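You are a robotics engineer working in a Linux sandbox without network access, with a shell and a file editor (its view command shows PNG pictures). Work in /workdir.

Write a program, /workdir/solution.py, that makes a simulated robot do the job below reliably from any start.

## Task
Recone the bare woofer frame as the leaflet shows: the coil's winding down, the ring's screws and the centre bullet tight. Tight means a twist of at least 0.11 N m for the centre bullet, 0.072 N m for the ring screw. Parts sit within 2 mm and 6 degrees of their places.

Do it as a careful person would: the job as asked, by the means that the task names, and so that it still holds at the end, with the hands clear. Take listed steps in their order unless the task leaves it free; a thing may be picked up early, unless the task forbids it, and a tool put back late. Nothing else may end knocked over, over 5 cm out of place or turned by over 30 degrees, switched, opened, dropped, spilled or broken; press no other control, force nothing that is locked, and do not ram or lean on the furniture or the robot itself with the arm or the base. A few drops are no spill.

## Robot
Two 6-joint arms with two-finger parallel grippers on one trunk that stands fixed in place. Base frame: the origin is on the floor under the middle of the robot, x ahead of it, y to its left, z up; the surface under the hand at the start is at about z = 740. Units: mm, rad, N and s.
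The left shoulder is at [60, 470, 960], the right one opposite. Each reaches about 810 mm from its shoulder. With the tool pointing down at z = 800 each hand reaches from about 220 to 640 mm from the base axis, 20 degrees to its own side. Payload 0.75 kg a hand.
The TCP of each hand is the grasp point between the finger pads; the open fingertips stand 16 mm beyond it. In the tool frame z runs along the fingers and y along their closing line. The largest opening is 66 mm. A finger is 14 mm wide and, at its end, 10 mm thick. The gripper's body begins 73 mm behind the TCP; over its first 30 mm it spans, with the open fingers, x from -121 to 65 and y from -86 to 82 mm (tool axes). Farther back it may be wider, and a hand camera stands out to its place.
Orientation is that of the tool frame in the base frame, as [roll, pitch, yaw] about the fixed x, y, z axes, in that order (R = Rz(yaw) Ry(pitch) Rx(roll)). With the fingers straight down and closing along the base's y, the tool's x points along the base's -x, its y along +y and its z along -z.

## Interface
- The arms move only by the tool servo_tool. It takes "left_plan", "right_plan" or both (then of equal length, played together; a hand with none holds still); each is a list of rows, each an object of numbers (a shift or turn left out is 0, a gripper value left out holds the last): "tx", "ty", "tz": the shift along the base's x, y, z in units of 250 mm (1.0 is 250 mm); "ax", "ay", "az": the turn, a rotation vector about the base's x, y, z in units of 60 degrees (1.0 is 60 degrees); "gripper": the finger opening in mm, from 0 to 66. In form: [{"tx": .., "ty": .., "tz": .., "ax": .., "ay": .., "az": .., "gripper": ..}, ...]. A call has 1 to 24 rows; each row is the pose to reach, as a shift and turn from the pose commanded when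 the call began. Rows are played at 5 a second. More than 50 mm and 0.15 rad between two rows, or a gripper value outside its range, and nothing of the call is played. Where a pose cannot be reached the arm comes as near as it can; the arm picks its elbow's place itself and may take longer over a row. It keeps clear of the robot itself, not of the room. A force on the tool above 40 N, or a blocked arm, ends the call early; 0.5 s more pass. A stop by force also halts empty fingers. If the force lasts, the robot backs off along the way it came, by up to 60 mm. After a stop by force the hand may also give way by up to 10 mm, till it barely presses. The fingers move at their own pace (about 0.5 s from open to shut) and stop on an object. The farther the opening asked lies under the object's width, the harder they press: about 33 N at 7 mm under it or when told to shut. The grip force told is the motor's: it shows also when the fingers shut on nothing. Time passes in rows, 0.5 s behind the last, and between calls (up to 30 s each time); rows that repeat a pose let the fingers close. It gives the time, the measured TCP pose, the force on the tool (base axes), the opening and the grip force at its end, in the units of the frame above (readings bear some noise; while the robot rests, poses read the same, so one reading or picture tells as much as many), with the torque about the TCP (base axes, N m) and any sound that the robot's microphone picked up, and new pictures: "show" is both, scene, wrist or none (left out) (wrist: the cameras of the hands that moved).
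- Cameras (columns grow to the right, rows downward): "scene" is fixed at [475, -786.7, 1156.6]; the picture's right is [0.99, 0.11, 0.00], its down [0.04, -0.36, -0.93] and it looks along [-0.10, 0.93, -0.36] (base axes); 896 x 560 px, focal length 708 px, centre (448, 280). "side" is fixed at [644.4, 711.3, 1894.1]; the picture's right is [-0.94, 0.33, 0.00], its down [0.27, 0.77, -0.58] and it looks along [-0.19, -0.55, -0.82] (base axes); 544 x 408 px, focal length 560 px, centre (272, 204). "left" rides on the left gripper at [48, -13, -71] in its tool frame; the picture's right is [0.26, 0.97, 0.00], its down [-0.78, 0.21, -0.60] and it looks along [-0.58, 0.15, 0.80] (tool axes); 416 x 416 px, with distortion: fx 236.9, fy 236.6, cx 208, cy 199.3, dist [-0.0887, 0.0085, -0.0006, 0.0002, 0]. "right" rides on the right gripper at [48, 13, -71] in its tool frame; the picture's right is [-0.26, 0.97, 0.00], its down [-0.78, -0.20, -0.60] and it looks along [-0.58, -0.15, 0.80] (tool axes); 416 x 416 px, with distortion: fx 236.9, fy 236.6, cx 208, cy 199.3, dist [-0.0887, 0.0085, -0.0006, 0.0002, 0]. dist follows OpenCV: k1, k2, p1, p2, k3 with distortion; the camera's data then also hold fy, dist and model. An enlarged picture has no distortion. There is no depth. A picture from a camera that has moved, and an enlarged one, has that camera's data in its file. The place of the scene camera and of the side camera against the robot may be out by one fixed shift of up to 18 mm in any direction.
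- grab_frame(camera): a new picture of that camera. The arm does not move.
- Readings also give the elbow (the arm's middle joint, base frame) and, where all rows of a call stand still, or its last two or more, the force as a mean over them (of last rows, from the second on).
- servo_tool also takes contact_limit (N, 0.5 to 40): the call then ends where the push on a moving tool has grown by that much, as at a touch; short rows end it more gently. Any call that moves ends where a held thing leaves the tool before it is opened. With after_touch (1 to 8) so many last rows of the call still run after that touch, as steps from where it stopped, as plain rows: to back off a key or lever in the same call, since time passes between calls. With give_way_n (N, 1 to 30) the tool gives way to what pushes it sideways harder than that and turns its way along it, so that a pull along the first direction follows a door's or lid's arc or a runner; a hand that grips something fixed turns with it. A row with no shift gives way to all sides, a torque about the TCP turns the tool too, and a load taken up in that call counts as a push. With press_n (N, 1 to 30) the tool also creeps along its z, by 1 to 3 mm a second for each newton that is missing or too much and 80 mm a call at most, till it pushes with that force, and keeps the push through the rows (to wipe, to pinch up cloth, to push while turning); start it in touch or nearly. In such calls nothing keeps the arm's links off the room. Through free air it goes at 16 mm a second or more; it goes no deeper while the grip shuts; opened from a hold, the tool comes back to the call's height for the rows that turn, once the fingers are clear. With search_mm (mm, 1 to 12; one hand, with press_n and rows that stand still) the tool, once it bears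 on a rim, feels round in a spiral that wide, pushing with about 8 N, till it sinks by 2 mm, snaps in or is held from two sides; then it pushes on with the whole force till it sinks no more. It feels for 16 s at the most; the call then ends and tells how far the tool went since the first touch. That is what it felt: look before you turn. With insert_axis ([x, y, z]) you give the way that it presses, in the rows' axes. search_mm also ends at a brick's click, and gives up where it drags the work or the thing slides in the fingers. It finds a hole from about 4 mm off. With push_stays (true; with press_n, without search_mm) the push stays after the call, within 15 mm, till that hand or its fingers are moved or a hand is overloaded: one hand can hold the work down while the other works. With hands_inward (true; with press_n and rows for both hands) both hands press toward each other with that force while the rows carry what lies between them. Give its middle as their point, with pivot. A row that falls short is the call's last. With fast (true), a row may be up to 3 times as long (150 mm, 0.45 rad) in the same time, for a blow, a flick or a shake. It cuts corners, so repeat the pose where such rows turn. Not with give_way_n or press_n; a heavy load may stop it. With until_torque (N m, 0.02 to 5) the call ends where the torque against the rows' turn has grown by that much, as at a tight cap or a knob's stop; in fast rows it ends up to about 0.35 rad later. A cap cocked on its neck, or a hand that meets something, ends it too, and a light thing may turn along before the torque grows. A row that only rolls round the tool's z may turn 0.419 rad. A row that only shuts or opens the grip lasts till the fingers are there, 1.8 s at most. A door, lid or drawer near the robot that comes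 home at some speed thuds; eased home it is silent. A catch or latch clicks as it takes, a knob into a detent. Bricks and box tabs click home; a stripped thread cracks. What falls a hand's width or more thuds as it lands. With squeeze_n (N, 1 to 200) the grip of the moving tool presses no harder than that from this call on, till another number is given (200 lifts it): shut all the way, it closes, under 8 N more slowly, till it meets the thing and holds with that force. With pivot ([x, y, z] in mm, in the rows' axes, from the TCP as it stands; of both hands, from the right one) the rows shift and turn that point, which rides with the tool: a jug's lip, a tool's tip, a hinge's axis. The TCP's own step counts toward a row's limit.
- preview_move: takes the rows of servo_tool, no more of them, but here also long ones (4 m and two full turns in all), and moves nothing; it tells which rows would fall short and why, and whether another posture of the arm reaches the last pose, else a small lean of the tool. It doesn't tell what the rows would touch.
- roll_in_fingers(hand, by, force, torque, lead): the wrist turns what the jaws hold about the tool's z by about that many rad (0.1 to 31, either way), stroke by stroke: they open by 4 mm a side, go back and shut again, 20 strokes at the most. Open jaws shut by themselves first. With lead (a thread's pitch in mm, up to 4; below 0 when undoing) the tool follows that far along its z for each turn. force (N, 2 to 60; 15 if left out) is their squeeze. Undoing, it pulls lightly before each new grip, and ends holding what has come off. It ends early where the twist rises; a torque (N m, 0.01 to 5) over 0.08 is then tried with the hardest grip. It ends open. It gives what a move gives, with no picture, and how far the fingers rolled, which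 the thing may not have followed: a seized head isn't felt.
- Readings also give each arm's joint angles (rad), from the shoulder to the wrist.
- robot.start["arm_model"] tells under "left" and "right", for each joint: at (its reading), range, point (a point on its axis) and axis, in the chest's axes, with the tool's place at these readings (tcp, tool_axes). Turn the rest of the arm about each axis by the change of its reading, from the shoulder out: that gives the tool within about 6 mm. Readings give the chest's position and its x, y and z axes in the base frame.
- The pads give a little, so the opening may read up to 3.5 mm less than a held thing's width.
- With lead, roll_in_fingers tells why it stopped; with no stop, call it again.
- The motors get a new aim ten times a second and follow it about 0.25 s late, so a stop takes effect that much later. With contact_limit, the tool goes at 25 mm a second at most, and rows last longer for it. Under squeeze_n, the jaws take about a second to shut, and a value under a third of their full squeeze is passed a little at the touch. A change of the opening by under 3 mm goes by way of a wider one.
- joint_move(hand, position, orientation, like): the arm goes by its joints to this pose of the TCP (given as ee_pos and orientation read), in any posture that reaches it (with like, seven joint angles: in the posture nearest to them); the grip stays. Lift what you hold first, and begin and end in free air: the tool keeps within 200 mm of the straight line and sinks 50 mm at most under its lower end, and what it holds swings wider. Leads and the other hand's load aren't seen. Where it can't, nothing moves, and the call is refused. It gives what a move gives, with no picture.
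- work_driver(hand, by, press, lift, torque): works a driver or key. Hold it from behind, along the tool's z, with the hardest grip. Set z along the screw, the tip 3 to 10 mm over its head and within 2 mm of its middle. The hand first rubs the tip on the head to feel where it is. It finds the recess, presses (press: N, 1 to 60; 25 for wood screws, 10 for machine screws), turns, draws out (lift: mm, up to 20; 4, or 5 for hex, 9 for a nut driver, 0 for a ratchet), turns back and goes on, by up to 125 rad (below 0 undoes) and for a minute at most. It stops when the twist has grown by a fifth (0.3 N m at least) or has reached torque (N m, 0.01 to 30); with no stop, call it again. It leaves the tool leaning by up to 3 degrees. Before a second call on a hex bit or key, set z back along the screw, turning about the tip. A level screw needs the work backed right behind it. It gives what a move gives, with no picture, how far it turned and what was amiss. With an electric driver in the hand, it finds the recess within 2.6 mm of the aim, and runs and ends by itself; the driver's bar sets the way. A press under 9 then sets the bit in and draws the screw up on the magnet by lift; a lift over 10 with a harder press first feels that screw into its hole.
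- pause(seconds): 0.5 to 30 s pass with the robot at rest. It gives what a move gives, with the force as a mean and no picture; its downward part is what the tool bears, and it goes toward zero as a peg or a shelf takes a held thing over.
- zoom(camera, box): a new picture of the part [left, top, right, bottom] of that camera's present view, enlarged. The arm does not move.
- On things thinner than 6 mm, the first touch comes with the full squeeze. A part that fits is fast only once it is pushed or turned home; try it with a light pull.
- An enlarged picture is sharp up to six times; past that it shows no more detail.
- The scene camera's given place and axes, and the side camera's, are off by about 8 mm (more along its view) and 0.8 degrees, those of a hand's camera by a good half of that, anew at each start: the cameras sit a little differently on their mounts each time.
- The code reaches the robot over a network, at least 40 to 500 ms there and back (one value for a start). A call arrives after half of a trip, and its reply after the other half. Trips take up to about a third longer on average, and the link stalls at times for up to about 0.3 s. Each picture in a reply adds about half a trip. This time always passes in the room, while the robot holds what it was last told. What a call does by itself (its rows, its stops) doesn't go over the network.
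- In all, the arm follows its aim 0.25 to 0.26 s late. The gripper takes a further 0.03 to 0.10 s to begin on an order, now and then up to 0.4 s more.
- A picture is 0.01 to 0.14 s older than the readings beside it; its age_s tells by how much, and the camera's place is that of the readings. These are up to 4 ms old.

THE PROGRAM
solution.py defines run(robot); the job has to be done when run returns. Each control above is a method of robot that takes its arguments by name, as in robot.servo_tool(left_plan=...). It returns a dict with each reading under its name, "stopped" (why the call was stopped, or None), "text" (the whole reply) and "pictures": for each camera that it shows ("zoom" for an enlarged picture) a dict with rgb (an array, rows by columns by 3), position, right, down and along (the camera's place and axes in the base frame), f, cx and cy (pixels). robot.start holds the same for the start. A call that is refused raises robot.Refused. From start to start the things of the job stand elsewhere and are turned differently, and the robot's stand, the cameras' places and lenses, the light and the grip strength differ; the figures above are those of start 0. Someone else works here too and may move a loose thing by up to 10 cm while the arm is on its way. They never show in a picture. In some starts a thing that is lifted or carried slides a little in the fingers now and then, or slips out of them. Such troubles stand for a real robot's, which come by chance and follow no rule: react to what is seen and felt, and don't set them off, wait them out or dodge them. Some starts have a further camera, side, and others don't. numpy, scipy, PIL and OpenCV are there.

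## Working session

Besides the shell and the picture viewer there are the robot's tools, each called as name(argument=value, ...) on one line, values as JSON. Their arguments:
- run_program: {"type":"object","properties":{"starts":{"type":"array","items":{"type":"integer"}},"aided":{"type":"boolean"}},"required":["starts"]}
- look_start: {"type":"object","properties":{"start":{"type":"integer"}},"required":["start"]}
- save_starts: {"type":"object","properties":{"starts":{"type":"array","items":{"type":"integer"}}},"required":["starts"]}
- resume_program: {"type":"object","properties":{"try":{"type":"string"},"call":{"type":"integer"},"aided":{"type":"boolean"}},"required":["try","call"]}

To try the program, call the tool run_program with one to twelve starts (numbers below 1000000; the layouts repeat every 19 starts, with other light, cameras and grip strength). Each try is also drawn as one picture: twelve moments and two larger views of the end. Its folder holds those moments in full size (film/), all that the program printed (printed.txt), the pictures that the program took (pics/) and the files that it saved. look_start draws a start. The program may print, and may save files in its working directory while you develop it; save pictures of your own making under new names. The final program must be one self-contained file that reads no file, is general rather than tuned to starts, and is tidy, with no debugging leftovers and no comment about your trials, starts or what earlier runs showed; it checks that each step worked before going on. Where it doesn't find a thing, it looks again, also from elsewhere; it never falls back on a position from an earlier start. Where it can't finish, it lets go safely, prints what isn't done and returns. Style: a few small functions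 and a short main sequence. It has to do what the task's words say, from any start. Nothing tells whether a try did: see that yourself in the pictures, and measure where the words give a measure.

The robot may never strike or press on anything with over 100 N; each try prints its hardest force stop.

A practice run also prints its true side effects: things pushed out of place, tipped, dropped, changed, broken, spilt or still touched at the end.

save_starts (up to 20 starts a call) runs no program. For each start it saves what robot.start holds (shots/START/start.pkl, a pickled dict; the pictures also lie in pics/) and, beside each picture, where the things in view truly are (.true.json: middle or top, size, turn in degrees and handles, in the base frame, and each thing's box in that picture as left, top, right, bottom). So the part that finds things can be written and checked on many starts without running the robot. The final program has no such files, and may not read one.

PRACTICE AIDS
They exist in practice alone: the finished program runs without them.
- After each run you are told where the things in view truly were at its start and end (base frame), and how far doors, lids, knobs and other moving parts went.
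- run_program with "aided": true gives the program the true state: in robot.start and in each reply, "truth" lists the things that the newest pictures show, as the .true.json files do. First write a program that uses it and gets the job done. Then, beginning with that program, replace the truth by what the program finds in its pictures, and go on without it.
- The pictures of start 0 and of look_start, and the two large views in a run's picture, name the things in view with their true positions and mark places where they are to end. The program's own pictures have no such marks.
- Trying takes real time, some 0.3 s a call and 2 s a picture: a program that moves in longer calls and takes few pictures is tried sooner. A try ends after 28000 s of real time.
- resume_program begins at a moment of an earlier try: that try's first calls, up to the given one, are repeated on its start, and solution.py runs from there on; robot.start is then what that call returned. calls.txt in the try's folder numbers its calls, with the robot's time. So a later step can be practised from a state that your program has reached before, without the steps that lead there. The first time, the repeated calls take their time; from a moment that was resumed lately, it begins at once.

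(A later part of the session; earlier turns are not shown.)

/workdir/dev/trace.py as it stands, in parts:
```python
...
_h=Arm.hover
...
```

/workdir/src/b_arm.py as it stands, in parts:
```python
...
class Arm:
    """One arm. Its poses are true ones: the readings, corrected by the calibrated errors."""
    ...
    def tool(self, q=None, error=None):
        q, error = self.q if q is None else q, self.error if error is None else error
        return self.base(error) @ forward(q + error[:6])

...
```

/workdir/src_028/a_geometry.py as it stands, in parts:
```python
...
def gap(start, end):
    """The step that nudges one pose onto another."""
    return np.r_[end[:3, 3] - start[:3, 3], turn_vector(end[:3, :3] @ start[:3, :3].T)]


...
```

```bash
cd /workdir && cat src/g_calibrate.py src/h_survey.py src/i_handling.py src/z_main.py
```

```text
# ---------------------------------------------------------------- calibration

def viewpoints(arm, room, target, distances):
    """Clear poses from which the hand's camera sees a point."""
    options, posts = [], room.posts()
    for _ in range(4000):
        yaw, lean = heading(target - arm.shoulder) + CHANCE.uniform(-2.6, 2.6), CHANCE.uniform(-0.65, 0.65, 2)
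        tool = aimed(arm, target, turn([*lean, 0]) @ hand_down(yaw), CHANCE.uniform(*distances))
        if (tool @ arm.eye())[2, 2] < -0.62 and tool[0, 3] > 200 and tool[2, 3] > BENCH + 55 and arm.awkwardness(tool) < 0.3:
            options += [tool] * bool(room.crowding(hand_points(arm, tool, 66), posts, 25) + hidden(arm, room, tool, target, posts) == 0)
        if len(options) > 120:
            break
    return options


def unlike(options, count, traits):
    """So many of the options, chosen to differ as much as they can in their traits, and sorted by the last of these."""
    traits, chosen = np.array([traits(option) for option in options]), [0][:len(options)]
    while len(chosen) < min(count, len(options)):
        chosen.append(np.argmax(norm(traits[:, None] - traits[chosen], axis=2).min(axis=1)))
    return [options[i] for i in sorted(chosen, key=lambda i: traits[i, -1])]


def adjust(room, scales):
    """Sets the arms' errors so that all their sightings show one level frame, and puts the woofer there."""
    def unpack(free):
        return free[:-3].reshape(2, -1) * ERROR_SPREAD, nudged(room.woofer.at, np.r_[free[-3:-1] * 30, 0, 0, 0, free[-1] * 0.2])

    def misses(free, scale):
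        errors, at = unpack(free)
        return np.concatenate([free] + [tamed(edges.misses(at, error), scale)
                                        for arm, error in zip(room.arms, errors) for edges in arm.sightings])

    free = np.r_[np.ravel([arm.error / ERROR_SPREAD for arm in room.arms]), 0, 0, 0]
    for scale in scales:
        free = least_squares(misses, free, args=(scale,), max_nfev=4).x
    errors, room.woofer.at = unpack(free)
    for arm, error in zip(room.arms, errors):
        arm.error = error


def sight(arm, room):
    """Adds a sighting of the bare frame from where the hand is."""
    frame, known = Part(FRAME, room.woofer.at), len(arm.sightings) > 1
    view = look(arm, placed(frame.at, 60 * UP), 95 if known else 150)
    if not known or settle(frame, [view], 0.05) < 0.7:
        frame, = find(FRAME, [view], yaw=heading(frame.at[:3, 0]), loose=0.1) or [frame]
    if refit(frame, [view], [1, 1, 2, 0.02, 0.02, 0.02], (1, 0.5), least=0.6):
        arm.sightings.append(Edges(view, frame, frame.at, 0.5))
        if norm(gap(frame.at, room.woofer.at)[:2]) > 4:
            adjust(room, (20, 2))


def calibrate(room, count, distances):
    """Shows the frame to each hand's camera from many postures and from its rest, and fits the arms' errors to that."""
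    for arm in room.arms:
        options = viewpoints(arm, room, placed(room.woofer.at, 65 * UP), distances)
        for tool in unlike(options, count, lambda tool: arm.joints(tool) * [2, 2, 2, 1, 1.5, 1]):
            travel(arm, room, tool)
            sight(arm, room)
        rest(arm, room)
        sight(arm, room)
    adjust(room, (20, 2, 0.7))
    for arm in room.arms:
        agreeing = [np.median(abs(edges.misses(room.woofer.at, arm.error))) < 1 for edges in arm.sightings]
        if sum(agreeing) < max(5, 0.75 * len(agreeing)):
            raise Trouble(f"the {arm.name} camera's views of the frame do not agree")


# ---------------------------------------------------------------- surveying

def overview(room, x, y, box):
    """A view straight down from high over this spot, by the nearer hand."""
    arm = room.arms[y < 0]
    camera = pose([x, y, 1150], about_y(-0.08) @ [[0, -1, 0], [-1, 0, 0], [0, 0, -1]])
    travel(arm, room, camera @ inv(arm.eye()))
    return View(arm, box)


def find_frame(room):
    for y in (85, -85, 260, -260):
        for frame in find(FRAME, [overview(room, 280, y, (30, 0, 386, 356))], loose=0.1):
            return Part(FRAME, pose([*frame.at[:2, 3], BENCH], about_z(heading(frame.at[:3, 0]))))
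    raise Trouble("the woofer frame is not to be seen")


def survey(room):
    """Finds the fixtures and the parts still wanted, from more places if some do not show at first."""
    room.parts, views = [], []
    for x, shift in ((280, 0), (360, 60), (320, -60)):
        views += [overview(room, x, y + shift, (92, 0, 324, 232)) for y in (-85, -220, -360, 350, 220, 85)]
        room.fixtures, room.leaflet = find_drivers(views), find_leaflet(views)
        for shape in (CONE, SPIDER, COIL, RING, BULLET, SCREW):
            for view in views:
                for part in [room.woofer] + [part for part in room.parts if part.shape is not RING]:
                    view.blank(part.hull())
            missing = room.wanted.count(shape) - sum(part.shape is shape for part in room.parts)
            room.parts += find(shape, views, missing) if missing else []
        if len(room.parts) == len(room.wanted):
            break


def prepare(room):
    """Calibrates the arms from high up, where nothing is in the way, then surveys the bench and calibrates low down."""
    for arm in room.arms:
        arm.sightings = []
    room.fixtures, room.woofer = [(0, 0, 2000, TALLEST)], find_frame(room)
    calibrate(room, 6, (250, 420))
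    survey(room)
    calibrate(room, 5, (125, 210))


def watch_woofer(arm, room):
    """Follows the woofer: with the resting hand's camera if it has moved far, and finely with the working hand's."""
    woofer, watcher = room.woofer, room.other(arm)
    seen = Part(woofer.shape, woofer.at)
    views = [eyed(watcher, woofer, 20), eyed(arm, woofer)]
    for view in views * bool(arm.load):
        view.blank(placed(arm.tool(), arm.load.hull()))
    if settle(seen, views[:1]) < 0.5:
        seen, = find(woofer.shape, [eyed(watcher, woofer, 120)], yaw=heading(woofer.at[:3, 0])) or [woofer]
    if norm(gap(woofer.at, seen.at)[:2]) > 1.5:
        woofer.at = seen.at
    refit(woofer, views, [2, 2, 0, 0, 0, 0.02], (1.5, 1, 0.5))


# ---------------------------------------------------------------- handling

HOPS = [(0, 0), (1.3, 0), (-1.3, 0), (0, 1.3), (0, -1.3), (1.7, 1.7), (-1.7, -1.7), (1.7, -1.7), (-1.7, 1.7)]


def gauge_grip(arm, *others):
    """Measures how the held part sits in the fingers. With another arm's camera helping, a long slide shows too."""
    shape = arm.load.shape
    near, far = (Part(shape, arm.tool() @ arm.load.at) for _ in range(2))
    views = [eyed(viewer, near, 12 if others else 6) for viewer in (arm, *others)]
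    spread = {RING: [2, 0.6, 1.5, 0.03, 0.06, 0.03], SCREW: [1, 0.6, 0, 0.02, 0.06, 0]}.get(shape, [2, 0.6, 1.5, 0.01, 0.06, 0])
    spread = np.diag(np.multiply(spread, 1 if others or shape is not RING else [1, 1, 0, 0, 0, 1])) @ np.kron(np.eye(2), arm.load.at[:3, :3])
    share = refit(near, views, spread, (2, 1, 0.5) if shape is SCREW else (4, 2, 1, 0.5))
    slid = others and share < 0.6 and refit(far, views, 3 * spread, (14, 9, 6, 4, 2, 1, 0.5)) > share + 0.1
    arm.load.at = inv(arm.tool()) @ (far if slid else near).at


def pick(arm, room, part, grip):
    shape = part.shape
    spread = np.array([3, 3, 12 * shape.leans, shape.leans / 5, shape.leans / 5, 0.03 * bool(shape.holes)])
    arm.grip(shape.width + 14)
    travel(arm, room, standoff(part.at @ grip))
    views = [eyed(arm, part, 10)]
    if not refit(part, views, spread, (6, 4, 2, 1, 0.5)):
        raise Trouble(f"the {shape.name} is not where it was")
    arm.move(shifted(part.at @ grip, 16 * UP), pace=15)
    if not refit(part, [eyed(arm, part)], spread / 2, least=0.3):
        raise Trouble(f"the {shape.name} is no longer under the hand")
    arm.glide(part.at @ grip, 1.2)
    arm.grip(0, squeeze_n=20)
    arm.grip(0, squeeze_n=200 if shape in (RING, SCREW) else 20)
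    if abs(arm.opening - shape.width + 1) > 3:
        raise Trouble(f"the fingers missed the {shape.name}")
    room.parts.remove(part)
    held = inv(arm.tool()) @ part.at
    arm.load = Part(shape, shifted(held, [0, -placed(held @ grip, TIP)[1], 0]))
    arm.move(shifted(arm.tool(), 30 * UP), pace=10)
    gauge_grip(arm)


def lower(arm, goal, till=-3):
    """Lowers the hand till something bears it, or it is only so high over a pose; returns how high it is."""
    heights = [gap(goal, arm.tool())[2]]
    friction = 2900 / norm(placed(goal, [0, 0, -HAND])[:2] - arm.shoulder[:2])
    while heights[-1] > till and len(heights) < 30:
        arm.correct(goal, 2.5, gain=0.3)
        heights.append(gap(goal, arm.tool())[2])
        if len(heights) > 2 and heights[-3] - heights[-1] < 1.5 and arm.force[2] > friction + 3:
            break
    return heights[-1]


def insert(arm, room, place):
    """Sets the held part on its seat in the woofer, feeling round for the way in if it catches."""
    shape, woofer = arm.load.shape, room.woofer
    place = inv(woofer.at) @ easiest(arm, room, Part(shape, woofer.at @ place), inv(arm.load.at), room.posts([woofer]))[1]

    def over(height, hop=(0, 0)):
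        return shifted(woofer.at @ place, [*hop, height - shape.seat]) @ inv(arm.load.at)

    for hop in HOPS:
        travel(arm, room, lifted(arm, over(100), 0))
        watch_woofer(arm, room)
        gauge_grip(arm, *[room.other(arm)] * (shape is not SCREW))
        arm.follow(arm.line(lifted(arm, over(100), 0)) + arm.line(over(shape.entry + 14, hop), 15, lifted(arm, over(100), 0)))
        gauge_grip(arm)
        arm.glide(over(shape.entry + 2, hop), 0.4)
        if lower(arm, over(shape.seat, hop), shape.drop) < max(shape.drop, 0) + 2.5:
            return
        arm.move(shifted(arm.tool(), (shape.entry - shape.seat + 6) * UP), pace=10)
    raise Trouble(f"the {shape.name} does not go down to its seat")


def let_go(arm):
    arm.load = None
    arm.relax()
    arm.grip(min(arm.opening + 12, 66))
    arm.move(standoff(arm.tool()), pace=12)


def put_back(arm, room, part):
    """Sets the held part down where it was picked up."""
    travel(arm, room, shifted(part.at, 25 * UP) @ inv(arm.load.at))
    lower(arm, part.at @ inv(arm.load.at))
    room.parts.append(part)


def check_seated(arm, room, shape, place):
    """Looks whether a part that was let go sits in its place."""
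    if shape is RING:
        room.woofer.shape = RINGED_FRAME
    refit(room.woofer, [eyed(arm, room.woofer)], [2, 2, 0, 0, 0, 0.02])
    part = Part(shape, room.woofer.at @ place, shape.sunk)
    seen = refit(part, [eyed(viewer, part) for viewer in room.arms], [2, 2, 3, 0.04, 0.04, 0.02 * (shape is RING)], least=0.3)
    miss = gap(room.woofer.at @ place, part.at)
    if not seen or norm(miss[:2]) > 2 or abs(miss[2]) > 2 or norm(miss[3:]) > 6 * DEGREE:
        raise Trouble(f"the {shape.name} does not sit in its place")


def fit_part(room, shape, places):
    """Brings a part of this shape to one of the places in the woofer, and returns which."""
    parts = [part for part in room.parts if part.shape is shape]
    if not parts:
        raise Trouble(f"the {shape.name} is not to be seen")
    arm, part, grip, which = plan(room, parts, places)
    try:
        pick(arm, room, part, grip)
        insert(arm, room, places[which])
    except Trouble:
        if arm.load:
            put_back(arm, room, part)
        raise
    finally:
        let_go(arm)
    check_seated(arm, room, shape, places[which])
    room.wanted.remove(shape)
    return which


# ---------------------------------------------------------------- tightening

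ROLLS = np.arange(-2.7, 2.71, 0.3)


def stances(room, shape, place):
    """Ways to turn a part: their cost, the arm, the tool's pose in the woofer at the start of a stroke, and the stroke's angle."""
    spot, posts = np.r_[place[:2, 3], shape.turn_height], room.posts([room.woofer])
    for arm in room.arms:
        for tilt in np.radians([0, 3, 6, 9, 12, 16]):
            rotation = hand_down(heading(placed(room.woofer.at, spot) - arm.shoulder), tilt)
            tool = pose(placed(room.woofer.at, spot) - rotation @ [0, 0, 16 + 10 * tilt], rotation)
            if arm.awkwardness(tool) < np.inf:
                rolled = [tool @ pose(rotation=about_z(angle)) for angle in ROLLS]
                clear = [room.crowding(hand_points(arm, there, shape.width + 10), posts) < 0.2 for there in rolled]
                for first, last in combinations(range(len(ROLLS)), 2):
                    sweep, aside = ROLLS[last] - ROLLS[first], abs(ROLLS[last] + ROLLS[first])
                    if sweep < 3.7 and all(clear[first:last + 1]):
                        yield arm.awkwardness(tool) + 3 * tilt + 1 / sweep + aside / 100, arm, inv(room.woofer.at) @ rolled[first], sweep


def roll(arm, angle, opening, pace=0.4, **options):
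    """Opens or shuts the fingers and turns the hand about them; returns how far it turned."""
    count, start = int(abs(angle) / pace) + 1, arm.q[5]
    steps = [np.r_[0, 0, 0, arm.command[:3, 2] * angle * i / count] for i in range(count + 1)]
    arm.play(steps[:1] + steps[:23], gripper=opening, **options)
    return arm.q[5] - start


def take_stance(room, shape, place):
    """Brings the open fingers down round a threaded part; returns the arm, its pose and the angle of its strokes."""
    _, arm, tool, sweep = min(stances(room, shape, place), key=lambda option: option[0], default=[None] * 4)
    if not arm:
        raise Trouble(f"no arm can turn the {shape.name}")
    arm.grip(shape.width + 16)
    travel(arm, room, lifted(arm, shifted(room.woofer.at @ tool, 45 * UP), 0))
    arm.order(forward(arm.q), arm.angles)
    watch_woofer(arm, room)
    tool = room.woofer.at @ tool
    arm.move(shifted(tool, 3 * UP), pace=12)
    arm.hover(shifted(tool, UP))
    arm.grip(shape.width + 6)
    if shape is SCREW:
        arm.hover(shifted(tool, -2.6 * UP))
        tool = shifted(tool, np.clip(gap(tool, arm.tool())[2] + 1.4, -1, 1) * UP)
    return arm, tool, sweep


def stroke(arm, shape, tool, sweep, pace):
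    """Grips and turns till the part holds against its twist. Returns the angle turned, whether it held and where its axis is."""
    arm.hover(tool)
    arm.grip(0, squeeze_n=200)
    if abs(arm.opening - shape.width + 1) > 3:
        raise Trouble(f"the fingers missed the {shape.name}")
    command, first = arm.command, arm.tool()
    turned, held = roll(arm, sweep, 0, pace, until_torque=shape.torque), bool(arm.reply["stopped"])
    middle = (placed(first, [0, 0, 16]) + placed(arm.tool(), [0, 0, 16])) / 2
    if held:  # the stop has turned it back a little
        arm.order(command @ pose(rotation=about_z(turned)), arm.angles)
        roll(arm, min(shape.cinch, max(sweep - turned, 0.1)), 0)
    return turned, held, middle


def run_down(arm, shape, tool, sweep):
    """Turns a part down its thread, stroke by stroke, till it holds against its twist twice running."""
    angle, held_before = arm.q[5], False
    for _ in range(int(60 / sweep) + 3):
        turned, held, middle = stroke(arm, shape, tool, sweep, shape.pace if held_before else 0.4)
        if held and held_before and turned < 1:
            return
        tool, held_before = shifted(tool, (middle - placed(tool, [0, 0, 16])) * [0.7, 0.7, 0]), held
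        roll(arm, angle - arm.q[5], shape.width + 6)
    raise Trouble(f"the {shape.name} does not get tight")


def tighten(room, shape, place):
    arm, tool, sweep = take_stance(room, shape, place)
    try:
        run_down(arm, shape, tool, sweep)
    finally:
        let_go(arm)
    check_seated(arm, room, shape, shifted(place, (shape.home - shape.seat) * UP))


# ---------------------------------------------------------------- the job

def persist(room, step, *arguments):
    """Tries a step a few times, looking over the bench afresh after each trouble."""
    for _ in range(3):
        try:
            return step(room, *arguments)
        except Trouble as trouble:
            print(f"Trying again: {trouble}.")
            if step is not prepare:
                survey(room)
    return step(room, *arguments)


def mount(room, shape, spots=((0, 0, 0),)):
    places = [pose(spot + shape.seat * UP) for spot in spots]
    while places:
        place = places.pop(persist(room, fit_part, shape, places))
        if shape.torque:
            persist(room, tighten, shape, place)


def run(robot):
    room, left = Room(robot), [COIL, SPIDER, CONE, RING, SCREW, BULLET]
    try:
        persist(room, prepare)
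        while left:
            mount(room, left[0], INSERTS if left[0] is SCREW else np.zeros((1, 3)))
            left.pop(0)
    except (Trouble, robot.Refused) as trouble:
        print(f"Stopped: {trouble}. Not done: {', '.join(shape.name for shape in left)}.")
    for arm in room.arms:
        rest(arm, room)
```

```bash
cd /workdir && cat dev/e19.py dev/common.py dev/trace.py dev/aid.py dev/rec.py dev/mock.py
```

```text
# ring + two screws with torque scans; electric driver as a reference; forced drops with close views
def near_state(room,arm,why):
    T=truth_now(G['R'],room.other(arm).name); c=arm.tool()[:3,3]; F=T.get('frame',[None])[0]
    S=[t for t in T.get('screw',[])+T.get('bullet',[]) if norm((t['centre']-c)[:2])<14 and t['centre'][2]>790]
    say('   ST',why,[short(t) for t in S+[F] if t],[(t['yaw']-F['yaw'])%360 for t in S if F])
_stroke=stroke
def stroke(arm,*a):
    r=_stroke(arm,*a); near_state(G['room'],arm,f'turned {r[0]:.2f} held {r[1]}'); return r
_gg=gauge_grip
def gauge_grip(arm,*o):
    was=arm.load.at; _gg(arm,*o)
    if arm.load.shape is SCREW: arm.load.at=was
_rd=run_down
def run_down(arm,shape,tool,sweep):
    angle=arm.q[5]; near_state(G['room'],arm,'start')
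    try: _rd(arm,shape,tool,sweep)
    except Trouble as t: say('TROUBLE',t)
    if shape is not SCREW or G.get('scanned'): return
    G['scanned']=1; keep=shape.torque,shape.cinch; tool=shifted(tool,gap(tool,arm.tool())[:3]*[1,1,0])
    try:
        for dz in(0,.9,-.7):
            for T in(.04,.06,.08,.11):
                shape.torque=T; shape.cinch=.8; roll(arm,angle-arm.q[5],shape.width+6); say('SCAN',dz,T)
                t,held,mid=stroke(arm,shape,shifted(tool,dz*UP),min(sweep,2.4),.4); tool=shifted(tool,(mid-placed(tool,[0,0,16]))*[.7,.7,0])
                if not held: break
    except Trouble as t: say('TROUBLE',t)
    shape.torque,shape.cinch=keep
def raw_truth(R):
    T=[]
    for cam in('scene','left'): T+=R.grab_frame(camera=cam).get('truth',[])
    return T
def drive(room,places):
    R=G['R']; arm=room.arms[1]; T=raw_truth(R); get=lambda n:[t for t in T if t['name']==n]
    off=room.woofer.middle()-get('bare woofer frame')[0]['centre']; off[2]=0
    c=np.array(get('electric cross screwdriver')[0]['centre'])+off; tool=pose([c[0]+3,c[1],918],hand_down(0))
    arm.grip(66); keep=room.fixtures; travel(arm,room,shifted(tool,85*UP)); arm.move(shifted(tool,12*UP),pace=12); arm.glide(tool,1.); arm.grip(0,squeeze_n=200); arm.grip(0)
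    arm.move(shifted(arm.tool(),100*UP),pace=10); say('DRIVER up',arm.tool()[:3,3],arm.force)
    for place in places:
        spot=placed(room.woofer.at,place[:3,3]); goal=pose([spot[0]+3,spot[1],1012],hand_down(0)); arm.move(goal,pace=15)
        for i in range(3):
            T=raw_truth(R); S=min(get('ring screw'),key=lambda t:norm(t['centre']-spot)); tip=get('electric cross screwdriver shaft')[0]
            d=np.array(S['centre'])+[0,0,9+(10,7,5)[i]]-tip['pivot']; say('DRIVER aim',short(S),tip['pivot'],tip['axis'],d,get('bare woofer frame')[0]['yaw']); goal=shifted(arm.tool(),d); arm.hover(goal)
        try: r=arm.note(R.work_driver(hand='right',by=60,press=12,lift=4,torque=1.0))
        except R.Refused as e: say('REFUSED',e)
        T=raw_truth(R); S=min(get('ring screw'),key=lambda t:norm(t['centre']-spot)); F=get('bare woofer frame')[0]; say('DRIVER done',short(S),short(F),(S['yaw']-F['yaw'])%360)
        arm.move(shifted(arm.tool(),20*UP),pace=10)
def job(R):
    T=[t for t in R.start['truth'] if t['name']=='bare woofer frame'][0]['centre']; L=pickle.load(open('/workdir/dev/layouts.pkl','rb'))
    k=min(range(19),key=lambda k:norm(np.array([t for t in L[k] if t['name']=='bare woofer frame'][0]['centre'])-T)); say('layout',k)
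    room=Room(R)
    try:
        persist(room,prepare)
        if k in(3,14,9): return drops(room)
        if k==10:
            mount(room,COIL); mount(room,BULLET)
        mount(room,RING)
        places=sorted([pose(spot+SCREW.seat*UP) for spot in INSERTS],key=lambda p:norm(placed(room.woofer.at,p[:3,3])-room.arms[1].shoulder))
        if k in(12,8,6):
            mount(room,SCREW,[INSERTS[np.argmin(norm(INSERTS[:,:2]-places[1][:2,3],axis=1))]])
            persist(room,fit_part,SCREW,places[:1]); drive(room,places[:2])
        else:
            far=sorted(INSERTS,key=lambda s:-min(norm(placed(room.woofer.at,s)-a.shoulder) for a in room.arms))
            mount(room,SCREW,far[:1]); mount(room,SCREW,far[2:3])
            if k!=10: persist(room,fit_part,SCREW,[pose(far[1]+SCREW.seat*UP)])
    except Trouble as t: say('STOP',t)
    state(room,'end')
def run(robot): recorded(robot,job)
# full job; on a slip, close views of the lost part. Some layouts: forced drops + close views
def close_views(room,t,why,count=4):
    R=G['R']; c=np.array(t['centre'],float); sh=NAMES[t['name']]; rad={SCREW:28,BULLET:65,COIL:45}.get(sh,sh.radius+25)
    c0=c+np.r_[CHANCE.uniform(-4,4,2),0]
    for arm in (room.arms[int(c[1]<0)],room.arms[int(c[1]>=0)]):
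        O=viewpoints(arm,room,c0,(120+rad/2,160+rad/2))
        if len(O)>5: break
    calls=[]
    for tool in unlike(O,count,lambda T:np.r_[3*(T@arm.eye())[:3,2],.2*arm.joints(T)[5]]):
        travel(arm,room,tool); calls.append(look(arm,c0,rad).call)
    say('CLOSE',why,sh.name,short(t),t['size'],arm.name,len(O),calls); TAGS.append((f'close {sh.name}',calls,(c0,t)))
def all_truth(R):
    T={}
    for cam in('scene','left','right'):
        for n,ts in truth_now(R,cam).items():
            for t in ts:
                if all(norm(np.array(t['centre'])-u['centre'])>1.5 for u in T.get(n,[])): T.setdefault(n,[]).append(t)
    return T
def state(room,why):
    T=all_truth(G['R']); say('STATE',why,[n+' '+short(t) for n in T for t in T[n] if t['centre'][2]>769 or t['tilt']>20]); return T
_cs=check_seated
def check_seated(arm,room,shape,place):
    try: _cs(arm,room,shape,place)
    except Trouble as t: say('IGNORED',t)
    T=truth_now(G['R'],arm.name); say('   ST seated',[short(t) for t in T.get(shape.name,[])+T.get('frame',[]) if t['centre'][2]>769])
_fp=fit_part
def fit_part(room,shape,places):
    try: return _fp(room,shape,places)
    except Trouble as t:
        say('TROUBLE',t)
        if 'slipped' in str(t):
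            T=state(room,'slip')
            for u in T.get(shape.name,[]):
                if all(norm(p.middle()-u['centre'])>12 for p in room.parts if p.shape is shape) and (shape is not SCREW or u['tilt']>10): close_views(room,u,'slip')
        raise
def drops(room):
    R=G['R']
    for u in all_truth(R).get('screw',[]):
        if u['tilt']>10:
            close_views(room,u,'leaning'); room.parts=[p for p in room.parts if p.shape is not SCREW or norm(p.middle()-u['centre'])>20]
    u=[u for u in all_truth(R)['screw'] if u['tilt']<5][0]; close_views(room,u,'upright')
    for shape,tilt in((SCREW,0),(SCREW,.3),(SCREW,0),(BULLET,.3),(COIL,.5),(SPIDER,.2),(CONE,.2)):
        try:
            arm,part,grip,_=plan(room,[p for p in room.parts if p.shape is shape],[pose(INSERTS[0]*(shape is SCREW)+shape.seat*UP)])
            pick(arm,room,part,grip)
            arm.move(nudged(arm.tool(),np.r_[0,0,0,tilt*arm.tool()[:3,1]])); arm.load=None; arm.grip(66); R.pause(seconds=2); let_go(arm)
            T=all_truth(R).get(shape.name,[])
            if T: close_views(room,min(T,key=lambda u:norm(part.middle()-u['centre'])),'drop')
        except Trouble as t: say('TROUBLE',t)
    survey(room); state(room,'end')
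def true_of(R,shape):
    return [t for t in R.last.get('truth',[]) if NAMES.get(t['name']) is shape or (shape is RINGED_FRAME and NAMES.get(t['name']) is FRAME)]
def short(t): return f"{t['centre']} y{t['yaw']:.0f} t{t['tilt']}"
def truth_now(R,camera='scene'):
    T={}
    for t in R.grab_frame(camera=camera).get('truth',[]):
        if t['name'] in NAMES: T.setdefault(NAMES[t['name']].name,[]).append(t)
    return T
_refit=refit
def refit(part,views,spread,reaches=(4,2,1,.5),least=.4):
    was=part.at; q=_refit(part,views,spread,reaches,least); g=gap(was,part.at); who=sys._getframe(1).f_code.co_name
    if who=='settle': who=sys._getframe(2).f_code.co_name+'/s'
    if least>.1 and not who.startswith('sight'):
        T=true_of(views[0].arm.robot,part.shape) if not who.startswith('find') else []
        t=min(T,key=lambda t:norm(t['centre']-part.middle())) if T else None
        say('  fit',who,part.shape.name,[v.call for v in views][-2:],g[:3],np.degrees(g[3:]).round(1),round(q,2),'at',part.middle().round(1),*(['true',short(t)] if t else []))
        if not who.startswith('find'):
            for v in views: TAGS.append((f'{who} {part.shape.name}{"+" if part.shape is RINGED_FRAME else ""} {q:.2f}',v.call,part.at))
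    return q
_vi=View.__init__
def _init(s,arm,*a,**k): _vi(s,arm,*a,**k); s.call=len(arm.robot.log)-1
View.__init__=_init
_c=Arm.correct
def _correct(a,goal,sink,*p,**k):
    r=_c(a,goal,sink,*p,**k); g=gap(goal,a.tool()); say('      c',sys._getframe(1).f_code.co_name[0],len(a.robot.log)-1,g[:3],round(np.degrees(norm(g[3:])),1),a.force); return r
Arm.correct=_correct
_n=Arm.note
def _note(a,r):
    _n(a,r); x=[l for l in r.get('text','').split('\n') if not l.startswith(('left_','right_','clock','chest','left joints','right joints','stops so','truth'))]
    if x and hasattr(a,'mount'): say('    !!',len(a.robot.log)-1,[l[:150] for l in x])
    return r
Arm.note=_note
_g=Arm.grip
def _grip(a,o,**k):
    r=_g(a,o,**k)
    if o==0: say('    grip',len(a.robot.log)-1,a.opening,r[a.name+'_finger_force'])
    return r
Arm.grip=_grip
def traced(name,show):
    f=globals()[name]
    def g(*a,**k):
        R=G['R']; say('>',name,len(R.log),'t',R.last['clock'],'w',round(time.time()-G['t0']),'cpu',round(time.process_time()),*[x.name for x in a if isinstance(x,(Shape,Arm))])
        try: r=f(*a,**k)
        except Trouble as t: say('< TROUBLE',name,t); raise
        if show: say('<',name,show(r,*a))
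        return r
    globals()[name]=g
traced('plan',lambda r,*a:f"{r[0].name} {r[1].middle().round()} tilt {np.degrees(np.arccos(-r[2][2,2])):.0f} span {r[0].span(r[1].at@r[2]):.0f} place {r[3]}")
traced('lower',lambda r,*a:round(r,2))
traced('survey',lambda r,room:[(p.shape.name,p.middle().round().tolist()) for p in room.parts]+[np.round(room.fixtures[:1]).tolist(),room.leaflet[1].min()])
traced('calibrate',lambda r,room,*a:[np.round([np.median(abs(e.misses(room.woofer.at,a.error))) for e in a.sightings],1).tolist() for a in room.arms])
traced('take_stance',lambda r,*a:f"{r[0].name} z {placed(r[1],[0,0,16])[2]:.1f} sweep {r[2]:.1f} span {r[0].span(r[0].tool()):.0f} tilt {np.degrees(np.arccos(min(1,-r[0].tool()[2,2]))):.0f}")
for _name in('pick','insert','tighten','check_seated','put_back','find_frame'): traced(_name,None)
_roll=roll
def roll(arm,angle,opening,*p,**k):
    r=_roll(arm,angle,opening,*p,**k)
    say('    roll',len(arm.robot.log)-1,round(angle,2),round(r,3),k,'tw %.2f'%arm.twist,'STOP'*bool(arm.reply['stopped']),placed(arm.tool(),[0,0,16]),arm.force,arm.opening); return r
_ri=Room.__init__
def _rinit(s,r): G['room']=s; _ri(s,r)
Room.__init__=_rinit
def recorded(robot,job):
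    R=G['R']=Rec(robot); G['t0']=time.time()
    try: job(R)
    finally: say('END t',R.last['clock'],'w',round(time.time()-G['t0'])); finish(R,G['room'])
_h=Arm.hover
def _hover(a,goal,*p,**k):
    m=gap(goal,a.tool())[:3]; n=len(a.robot.log); _h(a,goal,*p,**k); g=gap(goal,a.tool()); say('      h',n,len(a.robot.log)-n,m,'->',g[:3],round(np.degrees(norm(g[3:])),1),(a.lag*1000).round()[:5])
Arm.hover=_hover
NAMES={'bare woofer frame':FRAME,'voice coil':COIL,'spider ring':SPIDER,'paper cone':CONE,'clamp ring':RING,'ring screw':SCREW,'centre bullet':BULLET}
def true_things(T):
    parts=[];fixtures=[];frame=None;leaflet=([0],[900])
    for t in T:
        c=np.array(t['centre'],float)
        if t['name'] in NAMES:
            sh=NAMES[t['name']]; p=Part(sh,pose(c-[0,0,sh.height/2],about_z(np.radians(t['yaw']+(45 if sh is FRAME else 0))))); p.tilt=t.get('tilt',0)
            if sh is FRAME: frame=p
            else: parts.append(p)
        if t['name']=='electric cross screwdriver':
            x,y=c[:2]; y-=44; fixtures=[(x, y + 44, 32, 967), (x, y - 43, 20, 938)] + [(x, y + along, 38, 798) for along in np.linspace(-70, 70, 5)]
        if t['name']=='leaflet':
            d=level(np.radians(t['yaw'])); n=level(np.radians(t['yaw']-90)); e=[c+n*t['size'][1]/2+s*210*d for s in(1,-1)]
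            leaflet=([e[0][1]-41,e[0][1]-40,e[1][1]+40,e[1][1]+41],[900,e[0][0],e[1][0],900])
    return frame,parts,fixtures,leaflet
import pickle, time, sys, os
np.set_printoptions(precision=2,suppress=True,linewidth=200)
class Rec:
    def __init__(s,robot):
        s.r=robot; s.log=[('start',{},s.strip(robot.start))]; s.start=robot.start; s.Refused=robot.Refused; s.last=dict(robot.start)
    def strip(s,r):
        d=dict(r)
        if 'pictures' in d: d['pictures']={c:dict({k:v for k,v in p.items() if k!='rgb'},**({'jpg':cv2.imencode('.jpg',p['rgb'][...,::-1],[cv2.IMWRITE_JPEG_QUALITY,94,cv2.IMWRITE_JPEG_SAMPLING_FACTOR,cv2.IMWRITE_JPEG_SAMPLING_FACTOR_444])[1].tobytes()} if c=='zoom' else {})) for c,p in d['pictures'].items()}
        return d
    def __getattr__(s,n):
        def f(**k):
            t=time.time(); r=getattr(s.r,n)(**k); s.log.append((n,k,dict(s.strip(r),wall=(t,time.time(),time.process_time())))); s.last.update(r); return r
        return f
OUT=open('out.txt','w',buffering=1); TAGS=[]; G={}
def say(*a): OUT.write(' '.join(str(x) for x in a)+'\n')
def finish(R,room):
    pickle.dump(R.log,open('log.pkl','wb')); pickle.dump(TAGS,open('tags.pkl','wb'))
    pickle.dump(([a.error for a in room.arms],room.woofer.at if room.woofer else None),open('cal.pkl','wb'))
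# kinematic dry run of the whole program with vision replaced by the truth
import sys,pickle,glob,time
for f in sorted(glob.glob('/workdir/src/*.py'))+['/workdir/dev/aid.py']: exec(compile(open(f).read(),f,'exec'))
np.set_printoptions(precision=2,suppress=True,linewidth=200)
LAY=pickle.load(open('/workdir/dev/layouts.pkl','rb'))
class Mock:
    Refused=KeyError
    def __init__(s,k):
        s.start=pickle.load(open(f'/workdir/shots/{k}/start.pkl','rb')); s.r=dict(s.start); s.clock=0; s.calls=0; s.worst=(0,''); s.span=0; s.turned=0
        s.T={n:pose(s.r[n+'_ee_pos'],Rotation.from_euler('xyz',s.r[n+'_orientation']).as_matrix()) for n in('left','right')}
        for n in s.T: s.r[n+'_wrist_force']=[0,0,0]; s.r[n+'_moment']=np.zeros(3)
        s.frame,s.parts,s.fix,s.leaf=true_things(LAY[k])
    def out(s,stopped=None):
        for n,T in s.T.items(): s.r[n+'_ee_pos']=T[:3,3].copy(); s.r[n+'_orientation']=Rotation.from_matrix(T[:3,:3]).as_euler('xyz')
        s.calls+=1; return dict(s.r,stopped=stopped)
    def joint_move(s,**k): s.T[k['hand']]=pose(k['position'],Rotation.from_euler('xyz',k['orientation']).as_matrix()); return s.out()
    def servo_tool(s,**k):
        n='left' if 'left_plan' in k else 'right'; rows=k[n+'_plan']; assert 0<len(rows)<=24; T0=P=s.T[n]; s.clock+=.2*len(rows)+.8; a=[a for a in ROOM.arms if a.name==n][0]
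        if 'until_torque' in k and s.turned>39: return s.out('torque')
        for r in rows:
            T=nudged(T0,np.array([r[x] for x in('tx','ty','tz','ax','ay','az')])*ROW_UNITS); g=gap(P,T)
            pure=norm(np.cross(g[3:],P[:3,2]))<1e-3 and norm(g[:3])<1e-6
            assert norm(g[:3])<=50 and norm(g[3:])<=(.419 if pure else .15),(g,sys._getframe(2).f_code.co_name); P=T
            if 'until_torque' in k: s.turned+=norm(g[3:])
            if 'gripper' in r: s.r[n+'_gripper_width']=r['gripper'] or WIDTH[0]-.7
            s.span=max(s.span,a.span(T))
            if r is rows[-1] or len(rows)>3:
                posts=np.array(s.fix+[p.post() for p in s.parts if p is not CUR[0] and p.at is not None]+([s.frame.post()] if norm(T[:2,3]-s.frame.at[:2,3])>110 or T[2,3]>880 else []))
                pts=hand_points(a,T,s.r[n+'_gripper_width']); keep=ROOM.leaflet; ROOM.leaflet=s.leaf
                c=ROOM.crowding(pts,posts,10); ROOM.leaflet=keep
                if c>s.worst[0]: s.worst=(round(c,2),CUR[0] and CUR[0].shape.name,[f.f_code.co_name for f in(sys._getframe(3),sys._getframe(4))],T[:3,3].round())
        s.T[n]=P; return s.out()
class View:
    def __init__(s,arm,box): s.arm=arm; arm.robot.clock+=.5
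    def blank(s,p): pass
def refit(part,*a,**k): return 1.
settle=refit
SIGHTS=[]
def sight(arm,room): SIGHTS.append(arm.name[0])
def adjust(*a): pass
_cal=calibrate
def calibrate(room,n,d):
    try: _cal(room,n,d)
    except Trouble as t: assert 'agree' in str(t),t
def find(shape,views,count=1,**k): return [Part(FRAME,R.frame.at)] if shape is FRAME else [p for p in R.parts if p.shape is shape][:count]
def find_drivers(v): return R.fix
def find_leaflet(v): return R.leaf
WIDTH=[0];CUR=[None]
_room=Room.__init__
def _ri(s,r):
    global ROOM; ROOM=s; _room(s,r)
Room.__init__=_ri
_plan=plan
def plan(room,parts,places):
    arm,part,grip,w=_plan(room,parts,places); WIDTH[0]=part.shape.width; CUR[0]=part; R.turned=0
    c=easiest(arm,room,part,grip,room.posts([part]))[0]; c2=easiest(arm,room,Part(part.shape,room.woofer.at@places[w]),grip,room.posts(parts+[room.woofer]))[0]
    O.append(f"{part.shape.name[:3]} {arm.name[0]} t{np.degrees(np.arccos(-grip[2,2])):.0f} {c:.1f}+{c2:.1f}"); return arm,part,grip,w
_pick=pick
def pick(arm,room,part,grip): _pick(arm,room,part,grip); R.parts.remove(part)
_ts=take_stance
def take_stance(room,shape,place):
    arm,tool,sweep=_ts(room,shape,place); O[-1]+=f" [{arm.name[0]} {sweep:.1f} t{np.degrees(np.arccos(min(1,-arm.tool()[2,2]))):.0f} s{arm.span(arm.tool()):.0f}]"; return arm,tool,sweep
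for k in map(int,sys.argv[1:]):
    R=Mock(k); O=[]; SIGHTS.clear(); t0=time.time(); CUR[0]=None; run(R)
    print(k,' | '.join(O),'\n    sim',round(R.clock),'calls',R.calls,'sights',len(SIGHTS),'span',round(R.span),'worst',R.worst,'cpu',round(time.time()-t0),flush=True)
```

```bash
cd /workdir && cat > /tmp/dbg.py <<'E'
import re
src=open('/workdir/dev/mock.py').read()
src=src.replace("for k in map(int,sys.argv[1:]):","""_h=Arm.hover
def hv(a,goal,*p,**k):
    m=gap(a.tool(),goal); print('hover',m[:3],np.degrees(m[3:]).round(1),a.q[5].round(2)); _h(a,goal,*p,**k); m=gap(a.tool(),goal); print('   ->',m[:3],np.degrees(m[3:]).round(1))
Arm.hover=hv
for k in map(int,sys.argv[1:]):""")
exec(src)
E
python3 /tmp/dbg.py 4 2>&1 | head -60
```

```text
hover [ 1.12 -1.54  3.32] [-0.4 -0.3  0.1] -1.8
   -> [-0.71  0.93 -3.83] [ 1.5  1.2 -0. ]
hover [-0.71  0.93 -7.43] [ 1.5  1.2 -0. ] -1.8
   -> [-0.69  0.9  -3.99] [ 4.1  3.1 -0. ]
hover [-0.69  0.9  -0.39] [ 4.1  3.1 -0. ] -1.8
   -> [-0.64  0.84 -4.12] [ 5.9  4.5 -0. ]
hover [ 0.68 -0.9  -4.12] [5.9 4.5 0. ] -1.8
   -> [-0.59  0.77 -4.39] [ 8.9  6.7 -0. ]
hover [ 1.13 -1.49 -4.39] [8.9 6.7 0. ] -1.8
   -> [-0.51  0.67 -4.79] [12.3  9.3 -0. ]
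hover [ 1.65 -2.17 -4.79] [12.3  9.3  0. ] -1.8
   -> [-0.39  0.51 -5.45] [16.4 12.4  0. ]
hover [ 2.26 -2.98 -5.45] [16.4 12.4  0. ] -1.8
   -> [-0.15  0.2  -6.84] [21.5 16.3  0. ]
hover [ 3.03 -3.99 -6.84] [21.5 16.3  0. ] -1.8
   -> [  0.53  -0.69 -11.21] [27.9 21.2  0. ]
hover [  4.04  -5.33 -11.21] [27.9 21.2 -0. ] -1.8
Traceback (most recent call last):
  File "/tmp/dbg.py", line 8, in <module>
    exec(src)
    ~~~~^^^^^
  File "<string>", line 68, in <module>
  File "/workdir/src/z_main.py", line 30, in run
    mount(room, left[0], INSERTS if left[0] is SCREW else np.zeros((1, 3)))
    ~~~~~^^^^^^^^^^^^^^^^^^^^^^^^^^^^^^^^^^^^^^^^^^^^^^^^^^^^^^^^^^^^^^^^^^
  File "/workdir/src/z_main.py", line 22, in mount
    persist(room, tighten, shape, place)
    ~~~~~~~^^^^^^^^^^^^^^^^^^^^^^^^^^^^^
  File "/workdir/src/z_main.py", line 9, in persist
    return step(room, *arguments)
  File "/workdir/src/i_handling.py", line 200, in tighten
    run_down(arm, shape, tool, sweep)
    ~~~~~~~~^^^^^^^^^^^^^^^^^^^^^^^^^
  File "/workdir/src/i_handling.py", line 189, in run_down
    turned, held, middle = stroke(arm, shape, tool, sweep, shape.pace if held_before else 0.4)
                           ~~~~~~^^^^^^^^^^^^^^^^^^^^^^^^^^^^^^^^^^^^^^^^^^^^^^^^^^^^^^^^^^^^^
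  File "/workdir/src/i_handling.py", line 172, in stroke
    arm.hover(tool)
    ~~~~~~~~~^^^^^^
  File "<string>", line 65, in hv
  File "/workdir/src/b_arm.py", line 174, in hover
    self.play([led, led, eased])
    ~~~~~~~~~^^^^^^^^^^^^^^^^^^^
  File "/workdir/src/b_arm.py", line 105, in play
    reply = self.note(self.robot.servo_tool(**{self.name + "_plan": rows}, **options))
                      ~~~~~~~~~~~~~~~~~~~~~^^^^^^^^^^^^^^^^^^^^^^^^^^^^^^^^^^^^^^^^^^
  File "<string>", line 23, in servo_tool
AssertionError: (array([-5.19,  6.23, 18.45,  0.21,  0.16, -0.  ]), 'hover')
```

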